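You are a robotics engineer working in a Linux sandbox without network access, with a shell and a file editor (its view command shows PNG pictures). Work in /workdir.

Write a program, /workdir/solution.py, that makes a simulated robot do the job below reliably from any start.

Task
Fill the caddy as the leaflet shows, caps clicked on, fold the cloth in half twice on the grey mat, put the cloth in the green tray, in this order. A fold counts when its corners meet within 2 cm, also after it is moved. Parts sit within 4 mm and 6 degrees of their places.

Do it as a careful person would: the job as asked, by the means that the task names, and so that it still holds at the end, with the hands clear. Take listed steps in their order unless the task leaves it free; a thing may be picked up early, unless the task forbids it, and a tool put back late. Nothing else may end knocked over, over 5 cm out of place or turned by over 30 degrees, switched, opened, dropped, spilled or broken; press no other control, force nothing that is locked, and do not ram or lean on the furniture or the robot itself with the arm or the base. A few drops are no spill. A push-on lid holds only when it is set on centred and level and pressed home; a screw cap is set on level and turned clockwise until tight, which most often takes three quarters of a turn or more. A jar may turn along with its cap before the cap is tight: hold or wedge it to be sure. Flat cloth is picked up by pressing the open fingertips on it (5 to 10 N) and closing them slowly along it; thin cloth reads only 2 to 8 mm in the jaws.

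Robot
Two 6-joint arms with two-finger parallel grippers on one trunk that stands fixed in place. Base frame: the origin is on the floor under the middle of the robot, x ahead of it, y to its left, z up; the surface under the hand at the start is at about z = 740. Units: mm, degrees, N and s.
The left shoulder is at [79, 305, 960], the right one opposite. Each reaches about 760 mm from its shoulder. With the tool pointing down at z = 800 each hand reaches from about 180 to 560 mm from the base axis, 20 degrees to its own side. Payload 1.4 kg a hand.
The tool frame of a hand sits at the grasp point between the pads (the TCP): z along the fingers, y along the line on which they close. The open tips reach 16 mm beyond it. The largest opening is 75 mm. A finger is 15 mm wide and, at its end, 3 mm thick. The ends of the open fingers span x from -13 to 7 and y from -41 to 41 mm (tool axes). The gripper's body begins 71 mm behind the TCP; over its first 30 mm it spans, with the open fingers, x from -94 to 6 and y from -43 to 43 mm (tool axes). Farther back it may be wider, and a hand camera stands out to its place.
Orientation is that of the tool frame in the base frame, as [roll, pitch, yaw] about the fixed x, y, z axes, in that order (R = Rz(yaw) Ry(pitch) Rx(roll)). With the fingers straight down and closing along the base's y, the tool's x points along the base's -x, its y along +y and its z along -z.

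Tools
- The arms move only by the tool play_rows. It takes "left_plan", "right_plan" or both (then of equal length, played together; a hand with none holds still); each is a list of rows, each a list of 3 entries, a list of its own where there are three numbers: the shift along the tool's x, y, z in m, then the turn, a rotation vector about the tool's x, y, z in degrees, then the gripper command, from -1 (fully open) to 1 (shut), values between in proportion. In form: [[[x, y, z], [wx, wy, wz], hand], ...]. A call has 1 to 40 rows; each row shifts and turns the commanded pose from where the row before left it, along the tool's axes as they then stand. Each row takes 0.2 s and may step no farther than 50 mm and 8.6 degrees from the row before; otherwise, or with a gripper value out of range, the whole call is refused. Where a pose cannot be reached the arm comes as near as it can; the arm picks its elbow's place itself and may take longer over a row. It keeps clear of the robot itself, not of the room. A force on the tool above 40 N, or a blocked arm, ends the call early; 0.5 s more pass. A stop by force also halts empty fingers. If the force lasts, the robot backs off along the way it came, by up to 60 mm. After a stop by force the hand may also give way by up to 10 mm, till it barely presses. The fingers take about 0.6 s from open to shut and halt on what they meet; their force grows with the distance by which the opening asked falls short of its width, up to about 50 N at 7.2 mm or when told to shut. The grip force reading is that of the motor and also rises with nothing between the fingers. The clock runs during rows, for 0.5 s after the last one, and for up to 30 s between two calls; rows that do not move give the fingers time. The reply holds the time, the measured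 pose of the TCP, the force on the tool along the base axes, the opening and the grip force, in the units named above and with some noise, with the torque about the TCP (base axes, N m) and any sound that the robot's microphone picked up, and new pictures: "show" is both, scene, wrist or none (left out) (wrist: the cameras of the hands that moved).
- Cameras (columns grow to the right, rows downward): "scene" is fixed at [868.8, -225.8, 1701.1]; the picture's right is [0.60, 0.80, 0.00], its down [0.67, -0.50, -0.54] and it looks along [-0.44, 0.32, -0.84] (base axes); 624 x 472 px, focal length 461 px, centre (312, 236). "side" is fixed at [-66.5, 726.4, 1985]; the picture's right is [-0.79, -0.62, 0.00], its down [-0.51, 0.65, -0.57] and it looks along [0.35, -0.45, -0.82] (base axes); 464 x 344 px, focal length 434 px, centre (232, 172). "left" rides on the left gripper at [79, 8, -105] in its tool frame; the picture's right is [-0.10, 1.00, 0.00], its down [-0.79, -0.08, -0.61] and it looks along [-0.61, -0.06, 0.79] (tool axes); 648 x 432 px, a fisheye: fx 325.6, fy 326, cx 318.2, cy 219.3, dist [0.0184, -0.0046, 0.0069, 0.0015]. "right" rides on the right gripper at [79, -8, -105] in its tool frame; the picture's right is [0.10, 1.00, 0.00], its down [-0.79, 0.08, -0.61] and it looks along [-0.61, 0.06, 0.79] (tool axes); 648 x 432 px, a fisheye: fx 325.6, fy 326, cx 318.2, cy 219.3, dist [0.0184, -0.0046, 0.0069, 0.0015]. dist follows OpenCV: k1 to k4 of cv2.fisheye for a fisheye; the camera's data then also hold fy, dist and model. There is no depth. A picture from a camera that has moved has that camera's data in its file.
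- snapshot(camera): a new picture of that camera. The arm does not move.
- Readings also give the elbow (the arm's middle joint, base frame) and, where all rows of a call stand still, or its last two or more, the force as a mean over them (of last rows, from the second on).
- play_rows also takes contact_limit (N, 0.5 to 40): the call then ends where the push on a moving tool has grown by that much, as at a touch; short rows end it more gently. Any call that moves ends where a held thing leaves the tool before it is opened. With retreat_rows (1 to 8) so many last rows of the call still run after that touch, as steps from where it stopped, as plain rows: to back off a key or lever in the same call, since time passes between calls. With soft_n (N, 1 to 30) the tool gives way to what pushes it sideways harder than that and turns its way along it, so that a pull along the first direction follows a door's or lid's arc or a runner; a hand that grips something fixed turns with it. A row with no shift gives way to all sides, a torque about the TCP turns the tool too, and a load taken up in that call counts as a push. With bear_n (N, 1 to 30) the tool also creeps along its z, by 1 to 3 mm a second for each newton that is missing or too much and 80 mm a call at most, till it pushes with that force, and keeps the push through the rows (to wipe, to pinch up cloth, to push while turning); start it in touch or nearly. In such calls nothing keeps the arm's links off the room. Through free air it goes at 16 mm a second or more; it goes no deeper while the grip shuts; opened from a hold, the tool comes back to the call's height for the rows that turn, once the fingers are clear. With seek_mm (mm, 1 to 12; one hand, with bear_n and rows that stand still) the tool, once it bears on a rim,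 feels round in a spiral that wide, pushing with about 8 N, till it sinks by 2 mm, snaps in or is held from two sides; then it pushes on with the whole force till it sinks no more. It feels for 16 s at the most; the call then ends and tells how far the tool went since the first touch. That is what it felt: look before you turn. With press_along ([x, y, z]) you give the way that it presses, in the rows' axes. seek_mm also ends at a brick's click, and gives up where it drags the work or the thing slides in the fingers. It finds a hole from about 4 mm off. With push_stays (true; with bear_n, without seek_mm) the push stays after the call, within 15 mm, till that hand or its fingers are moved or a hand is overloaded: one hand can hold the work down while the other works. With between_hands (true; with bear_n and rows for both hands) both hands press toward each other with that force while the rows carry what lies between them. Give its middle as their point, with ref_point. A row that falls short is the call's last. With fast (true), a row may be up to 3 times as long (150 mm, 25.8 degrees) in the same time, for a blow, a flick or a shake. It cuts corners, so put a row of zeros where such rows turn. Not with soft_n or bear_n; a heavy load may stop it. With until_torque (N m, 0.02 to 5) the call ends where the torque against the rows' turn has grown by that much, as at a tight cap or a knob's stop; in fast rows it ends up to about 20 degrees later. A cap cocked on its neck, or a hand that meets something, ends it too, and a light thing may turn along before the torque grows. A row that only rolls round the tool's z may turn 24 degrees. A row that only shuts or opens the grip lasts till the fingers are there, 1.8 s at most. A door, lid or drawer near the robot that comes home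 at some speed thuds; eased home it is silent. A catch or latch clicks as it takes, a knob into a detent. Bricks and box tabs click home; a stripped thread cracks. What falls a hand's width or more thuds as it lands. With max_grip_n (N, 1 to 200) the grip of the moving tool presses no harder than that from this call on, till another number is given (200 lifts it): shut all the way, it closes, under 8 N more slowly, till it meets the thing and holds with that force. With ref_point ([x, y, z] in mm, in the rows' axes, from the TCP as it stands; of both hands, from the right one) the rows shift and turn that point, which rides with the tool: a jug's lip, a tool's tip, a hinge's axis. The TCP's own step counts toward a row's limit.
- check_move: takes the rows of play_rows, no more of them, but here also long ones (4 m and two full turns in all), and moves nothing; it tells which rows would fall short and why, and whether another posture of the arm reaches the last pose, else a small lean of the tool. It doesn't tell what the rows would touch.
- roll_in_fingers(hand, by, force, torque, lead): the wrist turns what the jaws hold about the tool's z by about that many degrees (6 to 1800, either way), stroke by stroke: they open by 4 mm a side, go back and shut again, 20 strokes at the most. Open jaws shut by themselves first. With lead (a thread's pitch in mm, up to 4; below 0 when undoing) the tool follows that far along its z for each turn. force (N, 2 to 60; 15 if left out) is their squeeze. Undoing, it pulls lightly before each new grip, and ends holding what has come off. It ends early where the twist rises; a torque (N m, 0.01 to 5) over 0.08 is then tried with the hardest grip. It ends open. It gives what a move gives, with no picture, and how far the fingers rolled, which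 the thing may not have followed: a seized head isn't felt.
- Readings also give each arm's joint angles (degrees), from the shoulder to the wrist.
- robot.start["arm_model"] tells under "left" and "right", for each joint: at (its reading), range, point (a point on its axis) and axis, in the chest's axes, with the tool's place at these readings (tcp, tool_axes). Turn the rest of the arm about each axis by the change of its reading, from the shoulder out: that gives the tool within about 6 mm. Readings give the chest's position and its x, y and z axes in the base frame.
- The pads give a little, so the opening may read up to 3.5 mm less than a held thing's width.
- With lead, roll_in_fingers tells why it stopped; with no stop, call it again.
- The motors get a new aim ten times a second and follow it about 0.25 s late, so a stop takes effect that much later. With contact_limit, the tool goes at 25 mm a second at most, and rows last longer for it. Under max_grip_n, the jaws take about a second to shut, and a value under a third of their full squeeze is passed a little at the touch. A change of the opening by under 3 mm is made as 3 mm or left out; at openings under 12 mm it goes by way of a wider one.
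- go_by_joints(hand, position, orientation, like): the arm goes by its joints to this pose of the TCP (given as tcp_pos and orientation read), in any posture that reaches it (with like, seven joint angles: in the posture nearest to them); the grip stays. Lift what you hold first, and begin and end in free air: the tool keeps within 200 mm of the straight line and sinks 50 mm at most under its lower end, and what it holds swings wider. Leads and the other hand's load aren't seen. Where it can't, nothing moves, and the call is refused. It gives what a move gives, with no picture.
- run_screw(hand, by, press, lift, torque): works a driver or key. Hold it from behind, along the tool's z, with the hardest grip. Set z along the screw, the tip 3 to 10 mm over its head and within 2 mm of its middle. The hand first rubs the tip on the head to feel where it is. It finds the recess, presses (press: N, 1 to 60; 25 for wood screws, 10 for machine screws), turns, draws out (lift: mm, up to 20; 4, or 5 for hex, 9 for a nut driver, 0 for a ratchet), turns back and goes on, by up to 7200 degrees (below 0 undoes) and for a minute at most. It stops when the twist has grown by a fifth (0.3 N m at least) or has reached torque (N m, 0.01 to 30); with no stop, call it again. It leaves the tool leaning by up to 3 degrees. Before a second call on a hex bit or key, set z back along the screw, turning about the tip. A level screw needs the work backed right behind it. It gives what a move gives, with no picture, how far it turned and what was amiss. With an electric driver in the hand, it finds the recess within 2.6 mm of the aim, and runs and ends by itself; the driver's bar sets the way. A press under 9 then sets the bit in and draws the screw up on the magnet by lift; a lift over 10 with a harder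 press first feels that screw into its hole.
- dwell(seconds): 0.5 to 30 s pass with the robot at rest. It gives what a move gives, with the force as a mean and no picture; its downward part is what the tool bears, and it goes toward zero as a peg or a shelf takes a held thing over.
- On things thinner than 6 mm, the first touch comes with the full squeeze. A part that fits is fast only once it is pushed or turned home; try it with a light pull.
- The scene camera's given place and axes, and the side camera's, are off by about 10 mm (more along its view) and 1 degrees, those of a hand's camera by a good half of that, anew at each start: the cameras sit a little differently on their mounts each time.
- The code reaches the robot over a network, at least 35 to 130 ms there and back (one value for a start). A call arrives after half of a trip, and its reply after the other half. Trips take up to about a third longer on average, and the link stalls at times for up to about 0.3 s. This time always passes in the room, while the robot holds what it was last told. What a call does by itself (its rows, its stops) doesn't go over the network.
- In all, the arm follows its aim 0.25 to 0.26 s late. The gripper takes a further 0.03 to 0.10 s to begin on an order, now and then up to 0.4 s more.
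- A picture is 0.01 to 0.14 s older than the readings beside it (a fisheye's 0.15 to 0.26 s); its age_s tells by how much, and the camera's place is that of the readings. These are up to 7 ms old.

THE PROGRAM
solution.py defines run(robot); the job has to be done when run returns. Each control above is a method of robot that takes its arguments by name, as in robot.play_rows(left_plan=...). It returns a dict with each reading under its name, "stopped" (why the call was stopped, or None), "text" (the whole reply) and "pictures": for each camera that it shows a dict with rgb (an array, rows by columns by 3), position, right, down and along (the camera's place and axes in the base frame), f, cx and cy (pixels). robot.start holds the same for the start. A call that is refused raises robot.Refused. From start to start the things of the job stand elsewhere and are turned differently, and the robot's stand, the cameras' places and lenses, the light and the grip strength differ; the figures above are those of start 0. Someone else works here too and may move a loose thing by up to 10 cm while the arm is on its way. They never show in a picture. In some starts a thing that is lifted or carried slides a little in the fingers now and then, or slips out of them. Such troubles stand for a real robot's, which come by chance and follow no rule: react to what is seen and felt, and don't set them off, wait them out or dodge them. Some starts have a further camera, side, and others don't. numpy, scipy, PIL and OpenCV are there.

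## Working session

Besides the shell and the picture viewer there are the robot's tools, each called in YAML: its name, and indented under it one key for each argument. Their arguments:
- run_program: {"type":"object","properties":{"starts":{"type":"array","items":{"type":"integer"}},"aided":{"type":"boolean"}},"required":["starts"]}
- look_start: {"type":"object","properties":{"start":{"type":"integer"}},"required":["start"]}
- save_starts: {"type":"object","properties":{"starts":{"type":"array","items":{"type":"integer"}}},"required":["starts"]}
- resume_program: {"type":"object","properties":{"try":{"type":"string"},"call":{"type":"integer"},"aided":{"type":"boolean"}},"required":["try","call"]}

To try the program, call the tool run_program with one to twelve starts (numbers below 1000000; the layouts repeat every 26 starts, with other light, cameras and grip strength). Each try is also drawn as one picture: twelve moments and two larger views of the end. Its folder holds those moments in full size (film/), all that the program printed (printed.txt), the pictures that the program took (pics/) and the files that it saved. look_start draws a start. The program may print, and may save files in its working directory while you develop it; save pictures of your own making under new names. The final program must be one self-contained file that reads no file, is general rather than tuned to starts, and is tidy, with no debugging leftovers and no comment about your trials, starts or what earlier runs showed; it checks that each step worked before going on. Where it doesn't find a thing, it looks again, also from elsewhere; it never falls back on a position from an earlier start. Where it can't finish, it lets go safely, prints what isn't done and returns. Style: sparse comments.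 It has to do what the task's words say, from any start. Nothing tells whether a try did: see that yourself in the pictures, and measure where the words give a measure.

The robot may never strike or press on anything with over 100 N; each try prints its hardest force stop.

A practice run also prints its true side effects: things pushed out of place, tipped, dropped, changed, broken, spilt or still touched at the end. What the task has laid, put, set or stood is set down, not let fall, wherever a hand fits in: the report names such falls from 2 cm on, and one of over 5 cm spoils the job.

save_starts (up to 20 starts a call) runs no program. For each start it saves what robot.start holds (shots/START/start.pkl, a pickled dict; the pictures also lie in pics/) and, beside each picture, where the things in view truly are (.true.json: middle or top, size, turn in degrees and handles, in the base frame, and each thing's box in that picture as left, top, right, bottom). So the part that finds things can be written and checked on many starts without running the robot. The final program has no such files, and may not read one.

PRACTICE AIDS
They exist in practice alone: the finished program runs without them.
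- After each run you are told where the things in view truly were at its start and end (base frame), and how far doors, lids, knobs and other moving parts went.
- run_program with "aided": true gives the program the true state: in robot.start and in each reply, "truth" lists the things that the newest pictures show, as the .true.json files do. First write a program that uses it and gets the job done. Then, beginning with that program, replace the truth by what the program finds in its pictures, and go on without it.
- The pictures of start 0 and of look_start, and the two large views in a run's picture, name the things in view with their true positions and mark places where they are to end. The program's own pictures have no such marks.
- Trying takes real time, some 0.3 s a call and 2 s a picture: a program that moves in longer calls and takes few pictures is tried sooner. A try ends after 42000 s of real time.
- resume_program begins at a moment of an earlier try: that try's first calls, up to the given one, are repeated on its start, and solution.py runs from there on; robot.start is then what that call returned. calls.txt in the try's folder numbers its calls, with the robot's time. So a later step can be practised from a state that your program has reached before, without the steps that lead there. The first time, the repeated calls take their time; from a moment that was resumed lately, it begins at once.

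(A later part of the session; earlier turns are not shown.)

View /workdir/tmp/a.png

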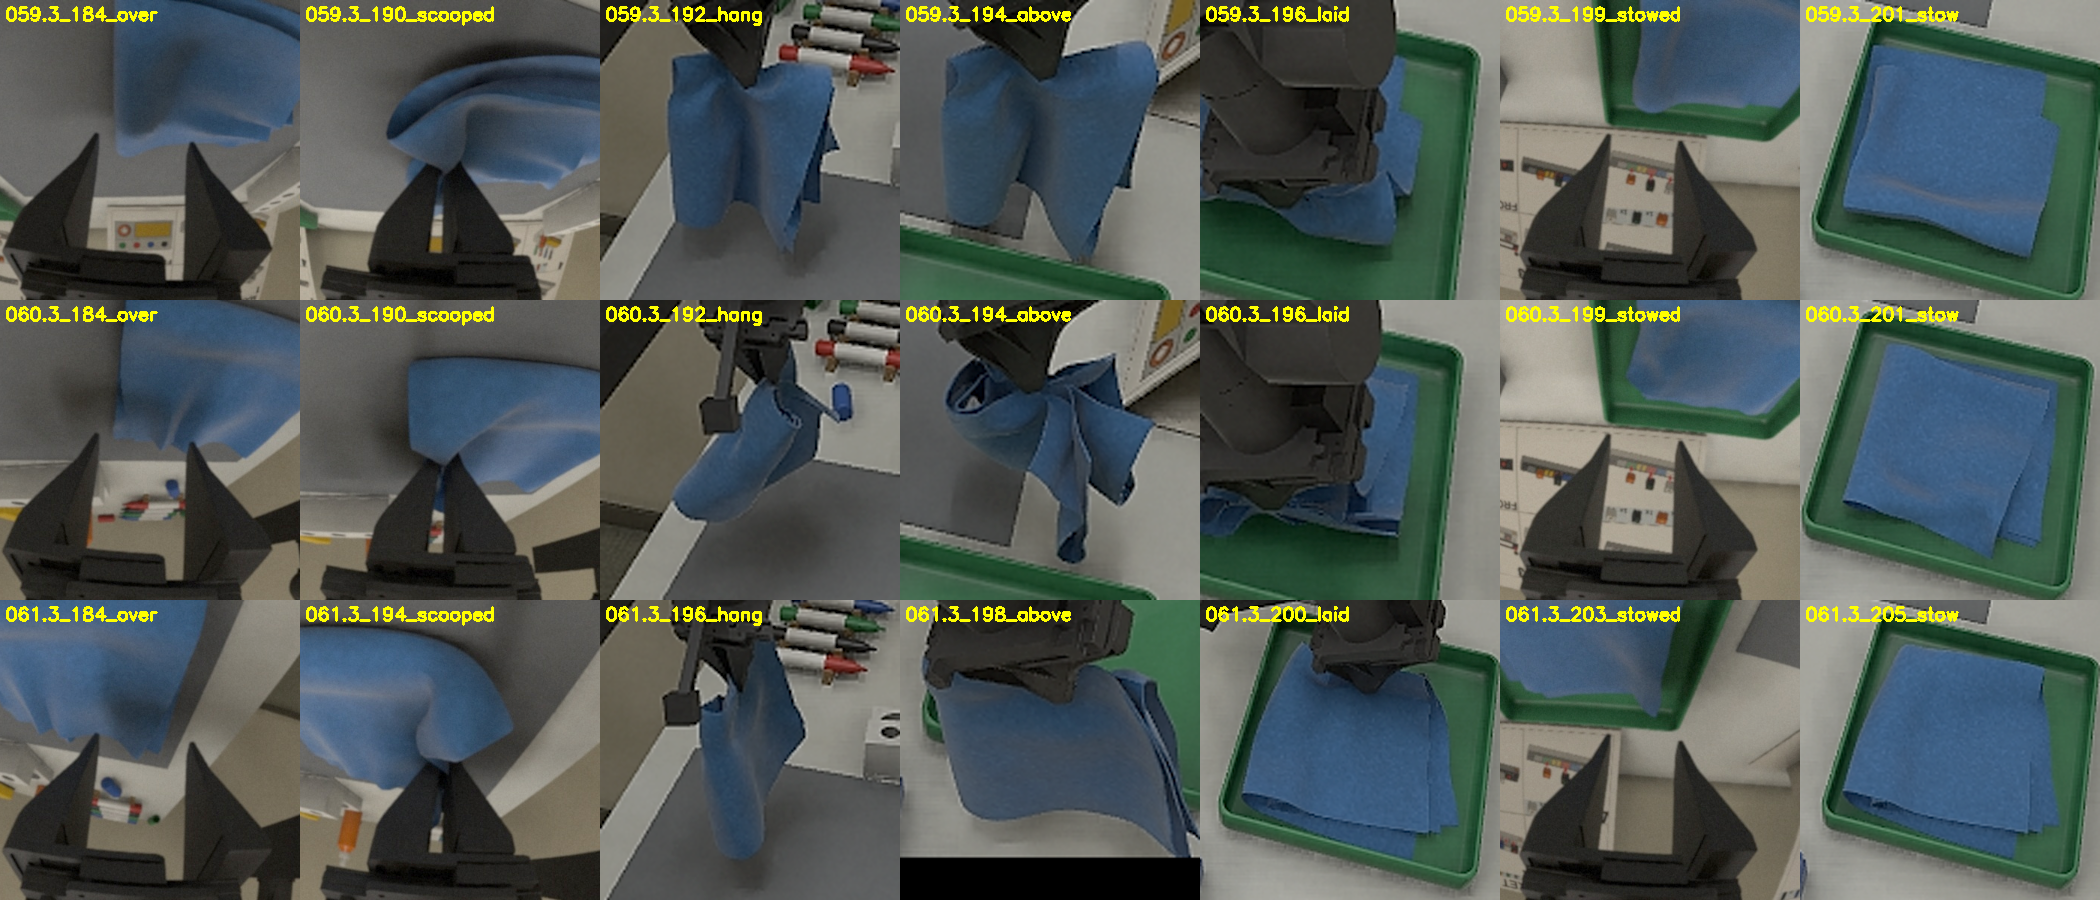

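```bash
cd /workdir
cat > dev/st1.py <<'E'
def run(robot):
    robot = Rec(robot)
    try:
        pick_variant(); b = restore(Folder, robot); b.shot('start')
        for k, P in enumerate(K('cycles', [])):
            P = {**dict(h=50, out=8, lean=9, force=9, arm='left', to=45, at=(-20, 60), turn=0), **P}; a = getattr(b, P['arm']); b.park(b.other(a)); log(P)
            C = b.corners(); t = robot.truth['cloth']; m = robot.truth['grey mat']['top']; mid = (b.mat * flat(m[0], m[1], MAT).inv()).carry(np.array([t['centre']], float))[0]
            way = rot(2, P['turn']) @ unit(level(mid - C.mean(0), 0)); c = level(C.mean(0)); edge = c + way * ((C - c) @ way).min(); w = P['h'] + P['out']
            spot = level(edge + way * (P['h'] - P['out']) / 2, MAT + w / 2 * np.radians(P['lean'])); opts = []
            for facing in (-1, 1):
                with suppress(Stuck):
                    T, _, pitch = b.posture(a, spot, way, facing, [P['lean']], width=w, also=[40 * UP, way * w / 2]); opts.append((abs(pitch) + abs(a.joints(T)[5]) / 10, facing, T))
            _, facing, T = min(opts, key=lambda o: o[0])
            b.hover(a, T, w); b.scoop(a, T, way, P['force']); b.tell('scooped', None, b.look(a)); g = a.grasp
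            b.carry({a: [a.tool().shifted(25 * UP)]}); b.tell('lifted', None, b.look(a))
            pose = lambda s, d: b.posture(a, s, d, facing, width=5)[0]
            b.carry({a: [pose(g + u * way + z * UP, way) for u, z in ((40, 110), (80, 205))]}); b.shot('hang'); b.tell('hang')
            trail = -rot(2, P['to']) @ np.array([1., 0, 0]); end = b.on_mat(*P['at'])
            b.carry({a: [pose(end + 220 * trail + 205 * UP, trail)]})
            b.carry({a: [pose(end + u * trail + z * UP, trail) for u, z in ((150, 140), (60, 65), (0, 12))]}, 12); b.tell('laid', None, b.look(a))
            b.carry({a: [a.tool().shifted(-18 * trail)]}, 5, 40); b.carry({a: [pose(b.tip(a) + 60 * UP, trail)]}); b.tell('released', None, b.look(a)); b.park(a); b.shot('end'); b.tell('end%d' % k)
    except Exception: print(traceback.format_exc()[-300:]); log(traceback.format_exc())
E
echo "[dict(cycles=[dict(),dict(to=-45,at=(-20,-60)),dict(arm='right',to=-135,at=(-90,-90)),dict(arm='right',to=-135,at=(-90,-90),lean=6)])]" > tmp/variants; python3 build.py dbg cdbg st1
```

```text
(no output)
```

resume_program:
  try: "058_start3"
  call: 172
  aided: true

```text
start 3: the program ran to its end; ended at 518 s after 90 calls; force stops 0; side effects: none; picture: runs/062_start3/film.png
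truly, at the start (base frame, mm): marker caddy middle [557.0, 248.0, 763.0], turned -171.0 degrees; black marker middle [373.0, 397.0, 755.0], turned -90.0 degrees; blue marker middle [373.0, 485.0, 755.0], turned -90.0 degrees; red marker middle [373.0, 355.0, 755.0], turned -90.0 degrees; green marker middle [373.0, 441.0, 755.0], turned -90.0 degrees; board eraser middle [669.0, 444.0, 755.0], turned 115.0 degrees; board spray bottle middle [512.0, 400.0, 798.0], turned -144.0 degrees; black marker cap middle [531.0, 483.0, 750.0], turned 92.0 degrees; blue marker cap middle [363.0, 272.0, 750.0], turned -70.0 degrees; red marker cap middle [464.0, 522.0, 750.0], turned -166.0 degrees; green marker cap middle [273.0, 469.0, 750.0], turned 80.0 degrees; cloth middle [473.0, -29.0, 744.0], its own corners [[293.0, 92.0, 743.0], [351.0, -208.0, 743.0], [652.0, -145.0, 743.0], [598.0, 139.0, 743.0]], 99% lying open; grey mat top [484.0, -5.0, 742.0], turned -90.0 degrees; tray top [680.0, -327.0, 744.0], turned -90.0 degrees
truly, at the end (base frame, mm): marker caddy middle [557.0, 248.0, 763.0], turned -171.0 degrees; black marker middle [373.0, 397.0, 755.0], turned -90.0 degrees; blue marker middle [373.0, 485.0, 755.0], turned -90.0 degrees; red marker middle [373.0, 355.0, 755.0], turned -90.0 degrees; green marker middle [373.0, 441.0, 755.0], turned -90.0 degrees; board eraser middle [669.0, 444.0, 755.0], turned 115.0 degrees; board spray bottle middle [512.0, 400.0, 798.0], turned -144.0 degrees; black marker cap middle [531.0, 483.0, 750.0], turned 92.0 degrees; blue marker cap middle [363.0, 272.0, 750.0], turned -70.0 degrees; red marker cap middle [464.0, 522.0, 750.0], turned -166.0 degrees; green marker cap middle [273.0, 469.0, 750.0], turned 80.0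 degrees; cloth middle [480.0, -26.0, 755.0], its own corners [[414.0, 47.0, 743.0], [396.0, -97.0, 751.0], [368.0, -109.0, 756.0], [494.0, 46.0, 753.0]], 31% lying open; grey mat top [484.0, -5.0, 742.0], turned -90.0 degrees; tray top [680.0, -327.0, 744.0], turned -90.0 degrees
```

```bash
cd /workdir && ./cs.sh 062; rm runs/062*/s_173*; ./cv.sh 6 '062_start*/[sv]_*'
```

```text
== runs/062_start3
VARIANT {'cycles': [{}, {'to': -45, 'at': (-20, -60)}, {'arm': 'right', 'to': -135, 'at': (-90, -90)}, {'arm': 'right', 'to': -135, 'at': (-90, -90), 
{'h': 50, 'out': 8, 'lean': 9, 'force': 9, 'arm': 'left', 'to': 45, 'at': (-20, 60), 'turn': 0} pinch left tilt 9 z -1.3 7.9 -> 2.2 inner slid -1.3 opening 3.1
scooped 182 4, -3, 3| -5, 6, 14| 13, -13, -2| SPREAD 31 top 30 3.1 39.8 
lifted 184 4, -3, 3| -5, 6, 14| 13, -13, -2| SPREAD 31 top 44 3.1 39.8 
hang 186 3, -3, 4| -8, 6, 12| 14, -12, 0| SPREAD 31 top 227 3.1 39.8 
laid 189 2, -4, 4| -7, 4, 14| 12, -14, -2| SPREAD 31 top 44 3.1 39.8 
released 192 7, -2, 10| -8, 4, 11| 12, -16, 5| SPREAD 29 top 29 39.8 39.8 
end0 194 7, -2, 10| -8, 4, 11| 12, -16, 5| SPREAD 29 top 29 39.8 39.8 
{'h': 50, 'out': 8, 'lean': 9, 'force': 9, 'arm': 'left', 'to': -45, 'at': (-20, -60), 'turn': 0} pinch left tilt 9 z -1.2 8.1 -> 1.8 inner slid -6.2 opening 3.9
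scooped 206 2, -12, 10| -9, 1, 22| 11, -21, -3| SPREAD 39 top 33 3.9 39.8 
lifted 208 0, -13, 25| -11, 0, 38| 9, -22, 12| SPREAD 40 top 55 3.6 39.8 
hang 210 -62, -66,206| -76, -54,216| -50, -75,196| SPREAD 235 top 233 3.6 39.8 
laid 213 65,-111, 26| 76, -94, 39| 53,-123, 31| SPREAD 137 top 43 3.9 39.8 
released 216 90,-135, 1| 103,-120, 4| 64,-140, -3| SPREAD 162 top 38 39.8 39.8 
end1 218 90,-135, 1| 103,-120, 4| 64,-140, -3| SPREAD 162 top 38 39.8 39.8 
{'h': 50, 'out': 8, 'lean': 9, 'force': 9, 'arm': 'right', 'to': -135, 'at': (-90, -90), 'turn': 0} pinch right tilt 8 z -1.6 7.4 -> 1.4 inner slid -7.3 opening 3.4
scooped 228 73, -98, 11| 87, -89, 8| 54,-127, 17| SPREAD 139 top 37 39.8 3.4 
lifted 230 72, -99, 30| 86, -90, 27| 48,-127, 38| SPREAD 141 top 43 39.8 3.4 
hang 232 13, 6,205| 27, 13,205| -16, -21,205| SPREAD 207 top 236 39.8 3.4 
laid 235 -68,-141, 20| -55,-154, 17| -99,-123, 27| SPREAD 164 top 44 39.8 3.4 
released 238 -87,-160, 9| -64,-164, 7| -106,-130, -2| SPREAD 182 top 43 39.8 40.3 
end2 240 -87,-160, 9| -64,-164, 7| -106,-130, -2| SPREAD 182 top 43 39.8 40.3 
{'h': 50, 'out': 8, 'lean': 6, 'force': 9, 'arm': 'right', 'to': -135, 'at': (-90, -90), 'turn': 0} pinch right tilt 7 z -0.7 4.0 -> 1.6 inner slid -2.2 opening 2.2
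scooped 250 -88,-160, 4| -70,-156, 8| -67,-107, 12| SPREAD 183 top 43 39.8 2.2 
lifted 252 -88,-161, 1| -66,-157, 32| -67,-107, 36| SPREAD 183 top 57 39.8 2.2 
hang 254 -91,-154, -6| 5, -9,-33| 222 227 top 237 39.8 2.2 
laid 257 -80, 1,-11| -93,-141, 1| -97,-135, 18| SPREAD 169 top 44 39.8 2.2 
released 260 -80, 1,-10| -98,-143, -2| -126,-155, 3| SPREAD 200 top 43 39.8 40.0 
end3 262 -80, 1,-10| -98,-143, -2| -126,-155, 3| SPREAD 200 top 43 39.8 40.0 
```

View /workdir/tmp/a.png

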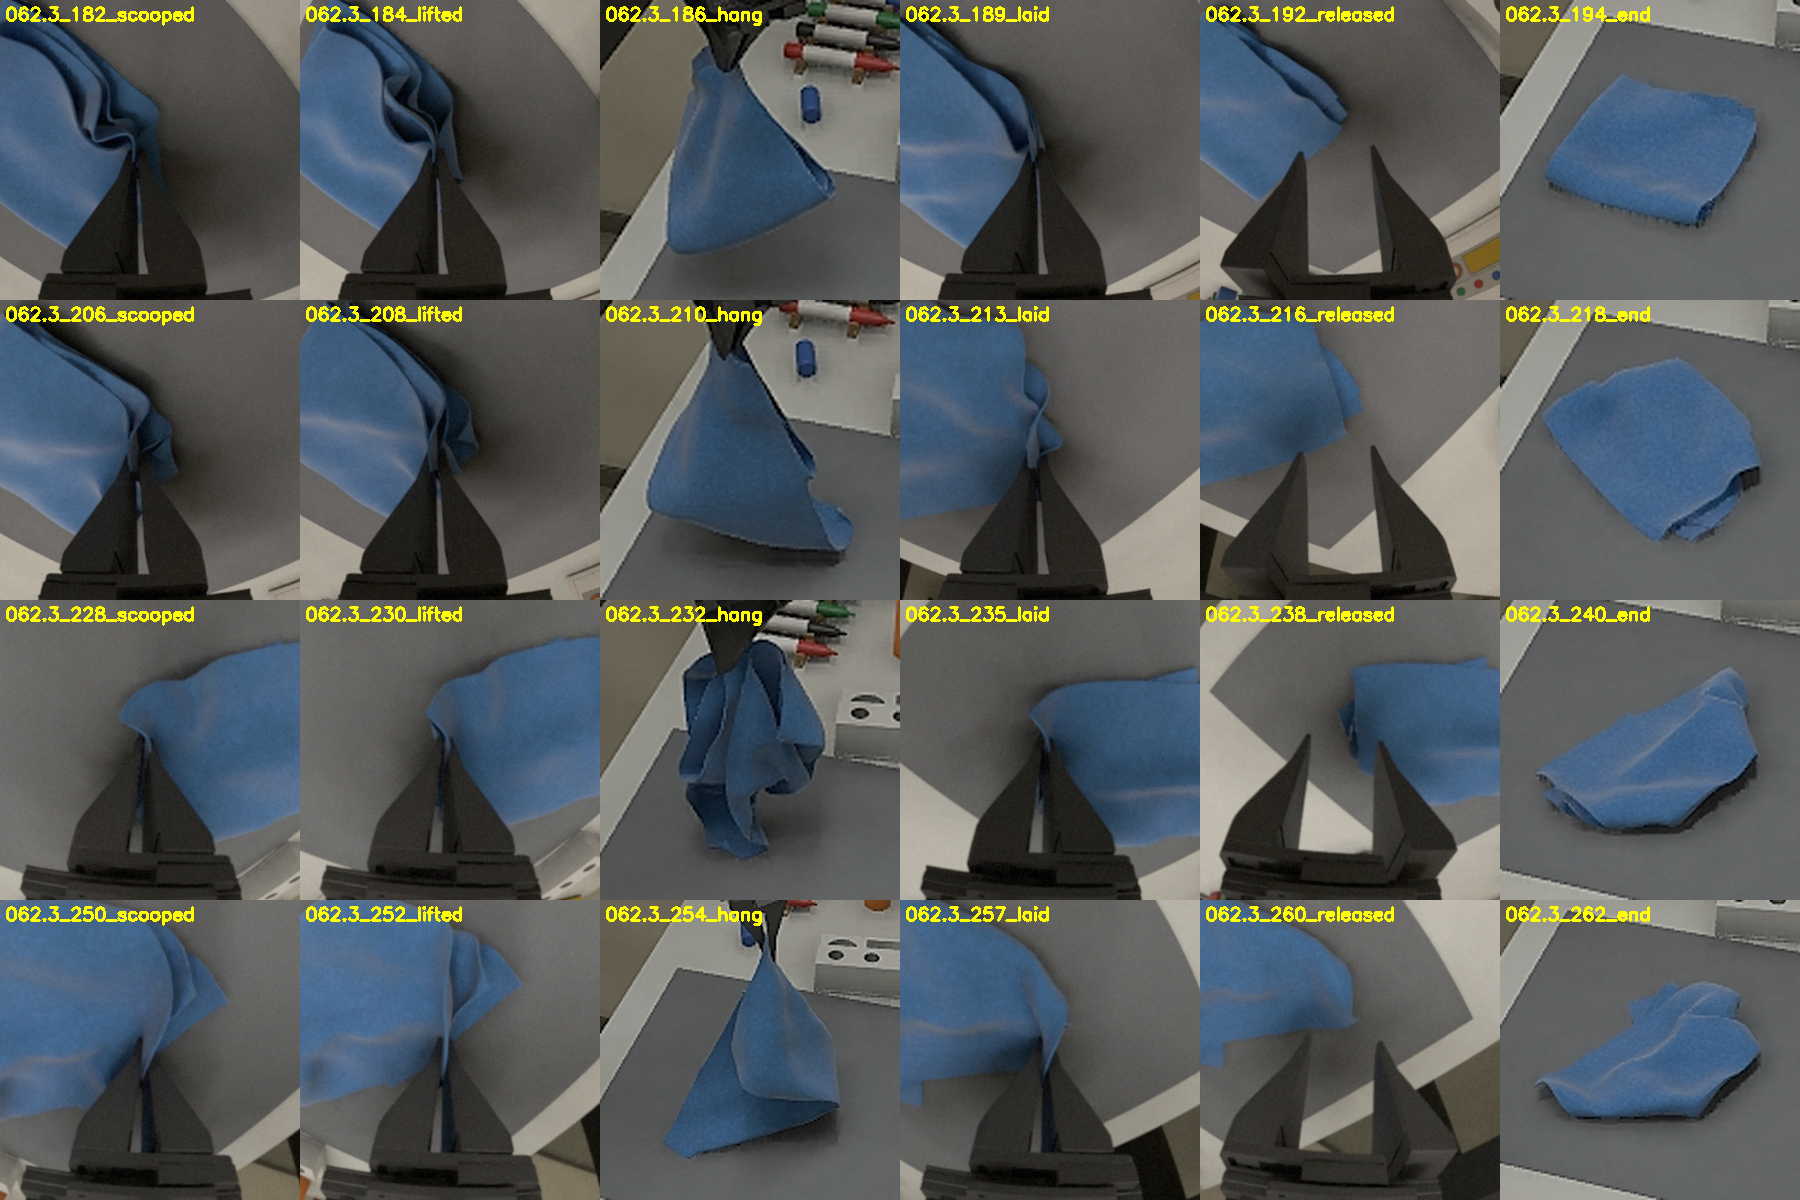

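```bash
cd /workdir
cat tp5.py; sed -n 1,30p tp4.py
```

```text
from off import *
import off
b=bench('049_start0','filled',Folder);b.fixtures=[box(-2000,2000,-2000,2000,0,TABLE+22)];b.things=[b.caddy,b.tray]+b.markers+b.caps+[b.eraser,b.bottle]
for s in range(26):
    T=camlib.truth(s);m=T['grey mat']['top'];b.mat=flat(m[0],m[1],MAT);c=T['marker caddy'];b.shift(b.caddy,flat(*c['centre'][:2],TABLE,c['yaw']));b.tray.pose=flat(*T['tray']['top'][:2],TABLE,T['tray']['yaw'])
    C=np.array(T['cloth']['own_corners']);left=unit(C[0]-C[1]);ahead=np.cross(left,UP);side={b.left:1,b.right:-1};out=[]
    def tr(f):
        try: r=f();return '%3.0f,%3.0f'%r[1:] if isinstance(r,tuple) else '%3.0f'%np.degrees(np.arccos(-r.R[2,2]))
        except Stuck: return '  X  '
    for k,a in enumerate(b.arms): out.append(tr(lambda:b.astride(a,level(C[k])-10*side[a]*left,ahead,-side[a],20,1,8)))
    ahead,left=b.mat.R[:,0],b.mat.R[:,1];far=b.on_mat(np.clip(440-m[0],-28,0),np.clip(-.2*m[1]-20,-25,25))
    for back,up in ((200,185),(9,7)):
        out.append('|')
        for a in b.arms: out.append(tr(lambda:b.posture(a,far-back*ahead+up*UP+side[a]*143*left,ahead,-side[a],pitch=8)))
    for a in b.arms:
        out+=['|',a.side[0],tr(lambda:b.astride(a,far-153*left-14*ahead,left,-1,45,2))]
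        for d,up in ((0,14),(60,22)): out.append(tr(lambda:b.posture(a,far+(118+d)*left-9*ahead+up*UP,left,-1,width=10)))
        out.append(tr(lambda:b.posture(a,far+75*left-16*ahead+4*UP,left,-1,[0],width=72,also=[40*UP,36*left,36*left+40*UP]))[4:])
    print('%2d'%s,*out)
from tp import *
import lib
lib.log=lambda *a:print(*a)
for s in map(int,sys.argv[1:]):
    b=fake(s,0,Filler);t0=time.time();o=[]
    st=b.better_stand()
    if st:
        c,_=b.choose(b.caddy,b.takes(b.caddy),st);d=b.caddy.pose.inv()*st.poses()[0];o.append('caddy %s %.0f cost %.0f'%(d.p,bearing(d.R[:,0]),c));b.caddy.pose=st.poses()[0]
    for th in b.caps+[b.eraser,b.bottle]:
        seat=b.clearing_ahead(th)
        if seat:
            c,t=b.choose(th,b.takes(th),seat);o.append('stage %s %.0f'%(th.name,c))
            if t: L=b.leaves(t.arm,th,seat,Holds(one(t.hold),[t.width],[0]));th.pose=L.stance(0,L.cost.argmin()).tool*t.hold
    for th in b.sequence():
        oo=th.name[:2]+th.name.split()[-1][0].upper();g=b.seat(th)
        try:
            for k in range(3):
                t,seat=b.plan(th,g);L=b.leaves(t.arm,th,seat,Holds(one(t.hold),[t.width],[0]));l=L.stance(0,L.cost.argmin())
                oo+=' %.0f%s'%(b.plan_cost,'R'*(l.arm.side=='right'));th.pose=l.tool*t.hold
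                if seat is g:break
        except Stuck: oo+=' FAIL'
        o.append(oo);th.pose=g.poses()[0]
    print(s,'%.0fs'%(time.time()-t0),' | '.join(o),flush=True)
```

```bash
cd /workdir && cat > tp6.py <<'E'
from off import *
import off
b=bench('049_start0','filled',Folder);b.fixtures=[box(-2000,2000,-2000,2000,0,TABLE+22)];b.things=[b.caddy,b.tray]+b.markers+b.caps+[b.eraser,b.bottle]
print('   | left scoop: L(f-1,f+1) R(f-1,f+1) | lay,comb: L R | anchor by R | stack scoop R')
for s in range(26):
    T=camlib.truth(s);m=T['grey mat']['top'];b.mat=flat(m[0],m[1],MAT);c=T['marker caddy'];b.shift(b.caddy,flat(*c['centre'][:2],TABLE,c['yaw']));b.tray.pose=flat(*T['tray']['top'][:2],TABLE,T['tray']['yaw'])
    out=[]
    def tr(f):
        try: r=f();return '%3.0f,%3.0f'%r[1:]
        except Stuck: return '   X   '
    ahead,left=b.mat.R[:,0],b.mat.R[:,1];far=b.on_mat(np.clip(440-m[0],-22,0),-22 if m[1]>-200 else 25)
    for a in b.arms:
        out+=['|',a.side[0]]
        for f in (1,-1): out.append(tr(lambda:b.posture(a,far+(154-18)*left-18*ahead+3*UP,-left,f,[7],width=55,also=[40*UP,-27*left])))
        out.append(';')
        for d,up in ((0,14),(50,18)): out.append(tr(lambda:b.posture(a,far-(118+d)*left-18*ahead+up*UP,-left,1,width=10)))
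    out+=['|',tr(lambda:b.posture(b.right,far-136*left-20*ahead+4*UP,left,-1,[9],width=58,also=[40*UP,29*left]))]
    print('%2d'%s,m[0],m[1],*out)
E
python3 tp6.py
```

```text
   | left scoop: L(f-1,f+1) R(f-1,f+1) | lay,comb: L R | anchor by R | stack scoop R
 0 484.0 45.0 | l   7,  0    X    ;   6, 18   9, 27 | r   7, 45    X    ;   0,  0   0,  0 |   9,  3
 1 584.0 -255.0 | l   7, 45    X    ;    X       X    | r   7, 18    X    ;   0,  9   0,  9 |   9, 12
 2 484.0 -5.0 | l   7,  0    X    ;   9, 27  18, 30 | r   7, 33    X    ;   0,  0   0,  0 |   9,  0
 3 484.0 -5.0 | l   7,  0    X    ;   9, 27  18, 30 | r   7, 33    X    ;   0,  0   0,  0 |   9,  0
 4 484.0 45.0 | l   7,  0    X    ;   6, 18   9, 27 | r   7, 45    X    ;   0,  0   0,  0 |   9,  0
 5 434.0 -105.0 | l   7,  0    X    ;  24, 33  36, 39 | r   7,  6    X    ;   0,  0   0,  0 |   9,  0
 6 434.0 -5.0 | l   7,  0    X    ;   9, 21  18, 24 | r   7, 27    X    ;   0,  0   0,  0 |   9,  0
 7 484.0 -55.0 | l   7,  0    X    ;  18, 30  27, 36 | r   7, 21    X    ;   0,  0   0,  0 |   9,  9
 8 484.0 45.0 | l   7,  0    X    ;   6, 18   9, 27 | r   7, 45    X    ;   0,  0   0,  0 |   9,  0
 9 484.0 -5.0 | l   7,  0    X    ;   9, 27  18, 30 | r   7, 33    X    ;   0,  0   0,  0 |   9,  0
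10 484.0 -5.0 | l   7,  0    X    ;   9, 27  18, 30 | r   7, 33    X    ;   0,  0   0,  0 |   9,  0
11 484.0 -5.0 | l   7,  0    X    ;   9, 27  18, 30 | r   7, 33    X    ;   0,  0   0,  0 |   9,  0
12 534.0 95.0 | l   7,  0    X    ;   6, 18   9, 27 | r    X       X    ;   0,  9   0,  3 |   9,  6
13 484.0 45.0 | l   7,  0    X    ;   6, 18   9, 27 | r   7, 45    X    ;   0,  0   0,  0 |   9,  9
14 484.0 -55.0 | l   7,  0    X    ;  18, 30  27, 36 | r   7, 21    X    ;   0,  0   0,  0 |   9,  0
15 484.0 -55.0 | l   7,  0    X    ;  18, 30  27, 36 | r   7, 21    X    ;   0,  0   0,  0 |   9,  0
16 434.0 -105.0 | l   7,  0    X    ;  24, 33  36, 39 | r   7,  6    X    ;   0,  0   0,  0 |   9,  0
17 484.0 -55.0 | l   7,  0    X    ;  18, 30  27, 36 | r   7, 21    X    ;   0,  0   0,  0 |   9,  0
18 584.0 -5.0 | l   7, 12    X    ;  18, 42  33, 39 | r    X       X    ;   0, 12   0,  9 |   9,  9
19 484.0 -5.0 | l   7,  0    X    ;   9, 27  18, 30 | r   7, 33    X    ;   0,  0   0,  0 |   9,  0
20 434.0 -55.0 | l   7,  0    X    ;  15, 27  24, 33 | r   7, 15    X    ;   0,  0   0,  0 |   9,  0
21 484.0 -55.0 | l   7,  0    X    ;  18, 30  27, 36 | r   7, 21    X    ;   0,  0   0,  0 |   9,  0
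22 534.0 -105.0 | l   7, 12    X    ;  36, 39  57, 39 | r   7, 21    X    ;   0,  0   0,  0 |   9,  0
23 484.0 -105.0 | l   7,  0    X    ;  27, 36  39, 45 | r   7, 12    X    ;   0,  0   0,  0 |   9,  0
24 434.0 -105.0 | l   7,  0    X    ;  24, 33  36, 39 | r   7,  6    X    ;   0,  0   0,  0 |   9,  0
25 484.0 -55.0 | l   7,  0    X    ;  18, 30  27, 36 | r   7, 21    X    ;   0,  0   0,  0 |   9,  0
```

```bash
cd /workdir && cat > dev/st1.py <<'E'
def run(robot):
    robot = Rec(robot)
    try:
        pick_variant(); b = restore(Folder, robot); b.tell('start')
        for k, P in enumerate(K('cycles', [])):
            P = {**dict(h=50, out=8, lean=8, force=9, arm='left', to=45, at=(-20, 130), turn=45, inset=12, high=205, twist=0), **P}; a = getattr(b, P['arm']); b.park(b.other(a))
            C = b.corners(); t = robot.truth['cloth']; m = robot.truth['grey mat']['top']; mid = (b.mat * flat(m[0], m[1], MAT).inv()).carry(np.array([t['centre']], float))[0]
            dia = unit(level(mid - C.mean(0), 0)); way = rot(2, P['turn']) @ dia; lat = rot(2, -P['turn']) @ dia; c = level(C.mean(0)); w = P['h'] + P['out']
            edge = c + way * ((C - c) @ way).min() + lat * (((C - c) @ lat).max() + P['inset'])
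            spot = level(edge + way * (P['h'] - P['out']) / 2, MAT + w / 2 * np.radians(P['lean'])); opts = []
            for facing in (-1, 1):
                with suppress(Stuck):
                    T, _, pitch = b.posture(a, spot, way, facing, [P['lean']], width=w, also=[40 * UP, way * w / 2]); opts.append((abs(pitch) + abs(a.joints(T)[5]) / 10, facing, T))
            _, facing, T = min(opts, key=lambda o: o[0])
            b.hover(a, T, w); b.scoop(a, T, way, P['force']); b.tell('scooped', None, b.look(a)); g = a.grasp
            pose = lambda s, d, p=0: b.posture(a, s, d, facing, width=5, pitch=p)[0]
            trail = -rot(2, P['to']) @ np.array([1., 0, 0]); end = b.on_mat(*P['at']); way2 = rot(2, P['turn']) @ trail; H = P['high']
            b.carry({a: [pose(g + u * dia + z * UP, way, P['twist'] * z / H) for u, z in ((0, 30), (40, H / 2), (80, H))]}); b.shot('hang'); b.tell('hang')
            b.carry({a: [pose(end + 200 * trail + H * UP, way2, P['twist'])]})
            b.carry({a: [pose(end + u * trail + z * UP, way2, P['twist'] * z / H) for u, z in ((140, min(H, 140)), (60, 65), (0, 12))]}, 12); b.tell('laid', None, b.look(a))
            b.carry({a: [a.tool().shifted(-P.get('fwd', 18) * way2)]}, 5, P.get('open', 40)); b.carry({a: [pose(b.tip(a) + 60 * UP, way2)]}); b.tell('released', None, b.look(a)); b.park(a); b.shot('end')
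    except Exception: print(traceback.format_exc()[-300:]); log(traceback.format_exc())
E
echo "[dict(cycles=[dict(),dict(turn=-45),dict(twist=30)]),dict(cycles=[dict(turn=-45,h=45),dict(h=45,force=6),dict(h=40)])]" > tmp/variants; echo 0 > tmp/variant; python3 build.py dbg cdbg st1
```

```text
(no output)
```

resume_program:
  try: "058_start3"
  call: 172
  aided: true

```text
start 3: the program ran to its end; ended at 454 s after 59 calls; force stops 0; side effects: none; picture: runs/063_start3/film.png
truly, at the start (base frame, mm): marker caddy middle [557.0, 248.0, 763.0], turned -171.0 degrees; black marker middle [373.0, 397.0, 755.0], turned -90.0 degrees; blue marker middle [373.0, 485.0, 755.0], turned -90.0 degrees; red marker middle [373.0, 355.0, 755.0], turned -90.0 degrees; green marker middle [373.0, 441.0, 755.0], turned -90.0 degrees; board eraser middle [669.0, 444.0, 755.0], turned 115.0 degrees; board spray bottle middle [512.0, 400.0, 798.0], turned -144.0 degrees; black marker cap middle [531.0, 483.0, 750.0], turned 92.0 degrees; blue marker cap middle [363.0, 272.0, 750.0], turned -70.0 degrees; red marker cap middle [464.0, 522.0, 750.0], turned -166.0 degrees; green marker cap middle [273.0, 469.0, 750.0], turned 80.0 degrees; cloth middle [473.0, -29.0, 744.0], its own corners [[293.0, 92.0, 743.0], [351.0, -208.0, 743.0], [652.0, -145.0, 743.0], [598.0, 139.0, 743.0]], 99% lying open; grey mat top [484.0, -5.0, 742.0], turned -90.0 degrees; tray top [680.0, -327.0, 744.0], turned -90.0 degrees
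truly, at the end (base frame, mm): marker caddy middle [557.0, 248.0, 763.0], turned -171.0 degrees; black marker middle [373.0, 397.0, 755.0], turned -90.0 degrees; blue marker middle [373.0, 485.0, 755.0], turned -90.0 degrees; red marker middle [373.0, 355.0, 755.0], turned -90.0 degrees; green marker middle [373.0, 441.0, 755.0], turned -90.0 degrees; board eraser middle [669.0, 444.0, 755.0], turned 115.0 degrees; board spray bottle middle [512.0, 400.0, 798.0], turned -144.0 degrees; black marker cap middle [531.0, 483.0, 750.0], turned 92.0 degrees; blue marker cap middle [363.0, 272.0, 750.0], turned -70.0 degrees; red marker cap middle [464.0, 522.0, 750.0], turned -166.0 degrees; green marker cap middle [273.0, 469.0, 750.0], turned 80.0 degrees; cloth middle [394.0, 55.0, 755.0], its own corners [[464.0, 127.0, 747.0], [365.0, 136.0, 743.0], [474.0, 149.0, 743.0], [468.0, 106.0, 752.0]], 25% lying open; grey mat top [484.0, -5.0, 742.0], turned -90.0 degrees; tray top [680.0, -327.0, 744.0], turned -90.0 degrees
```

resume_program:
  try: "058_start3"
  call: 172
  aided: true

```text
start 3: the program ran to its end; ended at 455 s after 58 calls; force stops 0; side effects: none; picture: runs/064_start3/film.png
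truly, at the start (base frame, mm): marker caddy middle [557.0, 248.0, 763.0], turned -171.0 degrees; black marker middle [373.0, 397.0, 755.0], turned -90.0 degrees; blue marker middle [373.0, 485.0, 755.0], turned -90.0 degrees; red marker middle [373.0, 355.0, 755.0], turned -90.0 degrees; green marker middle [373.0, 441.0, 755.0], turned -90.0 degrees; board eraser middle [669.0, 444.0, 755.0], turned 115.0 degrees; board spray bottle middle [512.0, 400.0, 798.0], turned -144.0 degrees; black marker cap middle [531.0, 483.0, 750.0], turned 92.0 degrees; blue marker cap middle [363.0, 272.0, 750.0], turned -70.0 degrees; red marker cap middle [464.0, 522.0, 750.0], turned -166.0 degrees; green marker cap middle [273.0, 469.0, 750.0], turned 80.0 degrees; cloth middle [473.0, -29.0, 744.0], its own corners [[293.0, 92.0, 743.0], [351.0, -208.0, 743.0], [652.0, -145.0, 743.0], [598.0, 139.0, 743.0]], 99% lying open; grey mat top [484.0, -5.0, 742.0], turned -90.0 degrees; tray top [680.0, -327.0, 744.0], turned -90.0 degrees
truly, at the end (base frame, mm): marker caddy middle [557.0, 248.0, 763.0], turned -171.0 degrees; black marker middle [373.0, 397.0, 755.0], turned -90.0 degrees; blue marker middle [373.0, 485.0, 755.0], turned -90.0 degrees; red marker middle [373.0, 355.0, 755.0], turned -90.0 degrees; green marker middle [373.0, 441.0, 755.0], turned -90.0 degrees; board eraser middle [669.0, 444.0, 755.0], turned 115.0 degrees; board spray bottle middle [512.0, 400.0, 798.0], turned -144.0 degrees; black marker cap middle [531.0, 483.0, 750.0], turned 92.0 degrees; blue marker cap middle [363.0, 272.0, 750.0], turned -70.0 degrees; red marker cap middle [464.0, 522.0, 750.0], turned -166.0 degrees; green marker cap middle [273.0, 469.0, 750.0], turned 80.0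 degrees; cloth middle [385.0, 59.0, 757.0], its own corners [[433.0, 4.0, 744.0], [423.0, 27.0, 743.0], [497.0, 141.0, 743.0], [430.0, -2.0, 743.0]], 25% lying open; grey mat top [484.0, -5.0, 742.0], turned -90.0 degrees; tray top [680.0, -327.0, 744.0], turned -90.0 degrees
```

```bash
cd /workdir && ./cs.sh 063; ./cs.sh 064; ./cv.sh 5 '063_start*/[sv]_*' '064_start*/[sv]_*'
```

```text
== runs/063_start3
VARIANT {'cycles': [{}, {'turn': -45}, {'twist': 30}]}
start 172 2, -3, 2| -17, -1, 3| -12, -15, 5| SPREAD 20 top 27 72.0 39.8  pinch left tilt 5 z -1.2 6.4 -> 9.5 inner slid -16.3 opening 3.9
scooped 181 13, 3, 23| -14, -3, 26| 3, -4, 35| SPREAD 35 top 42 3.9 39.8 
hang 183 10, 4, 27| -17, -3, 27| -1, -3, 39| SPREAD 39 top 241 3.9 39.8 
laid 186 20, 1, 23| -9, -1, 28| 8, -3, 37| SPREAD 38 top 43 3.9 39.8 
released 189 18, -4, 20| -5, 10, 26| 5, 8, 29| SPREAD 30 top 32 40.3 39.8  pinch left tilt 10 z -1.2 8.0 -> 7.3 inner slid -11.1 opening 3.9
scooped 199 1, -5, 17| 1, -1, 16| 3, -4, 30| SPREAD 30 top 46 3.6 39.8 
hang 201 -2, -5, 17| -2, -1, 16| -3, -3, 29| SPREAD 29 top 245 3.6 39.8 
laid 204 0, -4, 17| -1, 0, 16| -1, -1, 29| SPREAD 29 top 51 3.6 39.8 
released 207 14, -3, 2| -3, 9, 4| 9, 5, 11| SPREAD 21 top 43 39.8 39.8  pinch left tilt 5 z -1.2 5.7 -> 3.7 inner slid -12.3 opening 12.9
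scooped 221 13, 3, 9| -4, 2, 2| 8, 3, 10| SPREAD 18 top 42 11.2 39.8 
hang 223 7, 6, 2| -17, 18, 0| -51, -77,233| SPREAD 254 top 239 10.9 39.8 
laid 226 -1, 18, -2| -103, 27, -8| 15, 22, 20| SPREAD 121 top 62 10.9 39.8 
released 229 -4, 21, -5| -103, 30, -9| 6, 43, -9| SPREAD 110 top 49 40.3 39.8 
== runs/064_start3
VARIANT {'cycles': [{'turn': -45, 'h': 45}, {'h': 45, 'force': 6}, {'h': 40}]}
start 172 2, -3, 2| -17, -1, 3| -12, -15, 5| SPREAD 20 top 27 72.0 39.8  pinch left tilt 6 z -1.1 7.0 -> 3.4 inner slid -19.9 opening 11.2
scooped 182 -2, -3, 3| -13, 3, 0| -5, -23, 7| SPREAD 28 top 27 10.6 39.8 
hang 184 1, -1, 1| -13, 7, 3| -64, -47,215| SPREAD 229 top 230 10.4 39.8 
laid 187 1, 0, 2| 0, 6, 2| 39, 128, 19| SPREAD 135 top 41 10.4 39.8 
released 190 1, -1, 2| 1, 5, 2| 51, 123, 11| SPREAD 134 top 41 40.0 39.8  pinch left tilt 9 z -0.8 7.1 -> 1.8 inner slid 0.0 opening 2.5
scooped 201 1, -1, 2| 1, 4, 1| 23, 90, 14| SPREAD 94 top 37 2.5 39.8 
hang 203 2, 5, 1| -1, 35, 0| -60, 85,219| SPREAD 242 top 231 2.5 39.8 
laid 206 2, 5, 1| -1, 36, 0| 43, 128, 26| SPREAD 138 top 45 2.5 39.8 
released 209 2, 5, 1| -1, 36, 0| 61, 150, 0| SPREAD 162 top 42 40.6 39.8  pinch left tilt 9 z -1.0 6.0 -> 0.3 inner slid -11.3 opening 1.7
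scooped 220 2, 5, 1| -1, 36, 0| 37, 138, 1| SPREAD 143 top 38 1.7 39.8 
hang 222 4, 8, 0| -6, 30, -1| -43, 149,204| SPREAD 256 top 226 1.7 39.8 
laid 225 3, 6, 1| -7, 29, 0| 42, 126, 13| SPREAD 133 top 60 1.7 39.8 
released 228 3, 6, 1| -7, 29, 0| 67, 143, 0| SPREAD 158 top 50 40.3 39.8 
```

View /workdir/tmp/a.png

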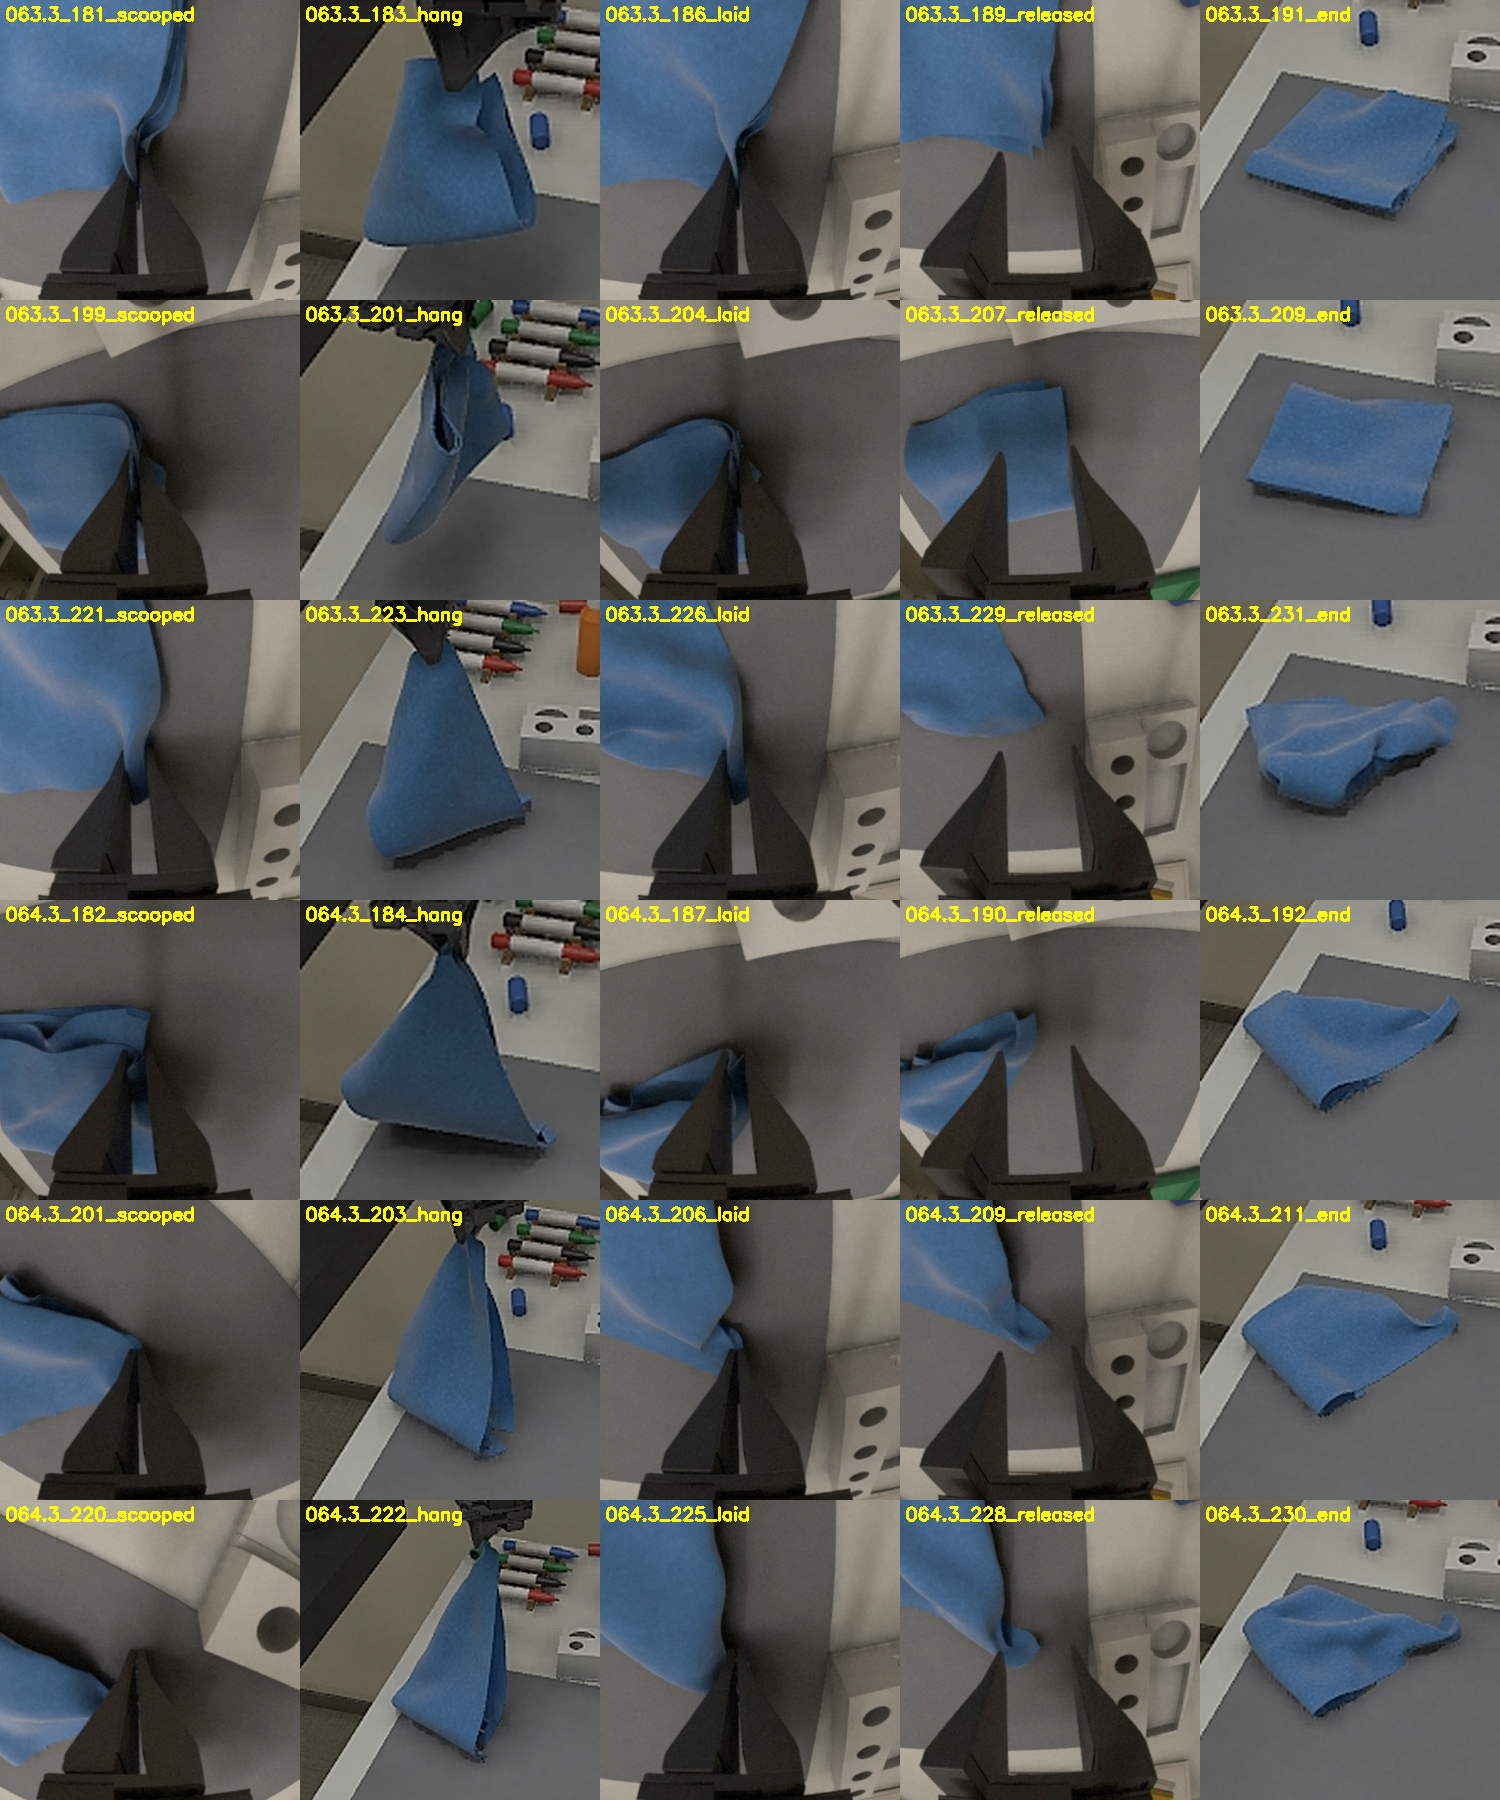

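```bash
cd /workdir && grep -a -h "^21[789] \|^22[0-3] " runs/063_start3/text.txt | cut -c1-330; echo;  grep -a -h "^179 \|^18[0-4] " runs/064_start3/text.txt | cut -c1-330; python3 - <<'E'
import pickle
for run,ns in (('063',range(218,228)),('064',range(179,188))):
    f=open(f'runs/{run}_start3/log.pkl','rb')
    while True:
        try:n,name,kw,r=pickle.load(f)
        except EOFError:break
        if n in ns and name=='play_rows': print(run,n,r['left_grip_width'],r['left_grasp_force'],r['left_ft_force'],[round(x[2],2) for x in kw['left_plan']][:10])
E
```

```text
217 play_rows {'left_plan': 1} 427.5 None []
218 play_rows {'left_plan': 3} 428.8 None []
219 play_rows {'left_plan': 11} 431.5 None []
220 play_rows {'left_plan': 3} 432.7 None []
221 play_rows {'left_plan': 1, 'show': 'wrist'} 433.5 None []
222 play_rows {'left_plan': 16} 437.3 None []
223 snapshot {'camera': 'scene'} None None ['taken']

179 play_rows {'left_plan': 3} 355.1 None []
180 play_rows {'left_plan': 10} 358.2 None []
181 play_rows {'left_plan': 3} 359.4 None []
182 play_rows {'left_plan': 1, 'show': 'wrist'} 360.1 None []
183 play_rows {'left_plan': 16} 364.0 None []
184 snapshot {'camera': 'scene'} None None ['taken']
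063 218 57.7 0.2 [-6.2, 2.9, 9.0] [-0.55, -0.55, -0.55]
063 219 12.9 57.9 [1.4, 4.9, 10.6] [-0.55, -0.39, -0.24, -0.09, 0.06, 0.21, 0.36, 0.5, 0.65, 1.0]
063 220 11.2 53.1 [-1.2, 0.8, 1.9] [1.0, 1.0, 1.0]
063 221 11.2 52.7 [-0.3, -0.4, 1.9] [1.0]
063 222 10.9 49.9 [-2.2, 1.5, -1.0] [1.0, 1.0, 1.0, 1.0, 1.0, 1.0, 1.0, 1.0, 1.0, 1.0]
063 224 10.9 50.5 [-1.3, 2.9, -1.1] [1.0, 1.0, 1.0, 1.0, 1.0, 1.0, 1.0, 1.0, 1.0]
063 225 10.9 50.8 [0.7, -1.6, 0.4] [1.0, 1.0, 1.0, 1.0, 1.0, 1.0, 1.0, 1.0, 1.0, 1.0]
063 226 10.9 50.7 [-0.9, -0.1, 0.4] [1.0]
063 227 40.3 0.1 [2.1, -1.1, -0.4] [1.0, 0.65, 0.29, -0.07]
064 179 52.9 0.0 [-5.1, 4.3, 8.9] [-0.41, -0.41, -0.41]
064 180 11.2 56.5 [4.7, 0.8, 7.7] [-0.41, -0.26, -0.11, 0.05, 0.2, 0.35, 0.5, 0.65, 1.0, 1.0]
064 181 10.6 53.7 [0.9, -1.8, 0.7] [1.0, 1.0, 1.0]
064 182 10.6 54.3 [2.2, -1.4, -0.6] [1.0]
064 183 10.4 53.1 [0.9, -1.0, -1.4] [1.0, 1.0, 1.0, 1.0, 1.0, 1.0, 1.0, 1.0, 1.0, 1.0]
064 185 10.4 53.3 [-1.1, 2.0, -1.4] [1.0, 1.0, 1.0, 1.0, 1.0, 1.0]
064 186 10.4 53.1 [4.2, -3.1, -0.8] [1.0, 1.0, 1.0, 1.0, 1.0, 1.0, 1.0, 1.0, 1.0, 1.0]
064 187 10.4 53.0 [-1.3, 0.0, 0.3] [1.0]
```

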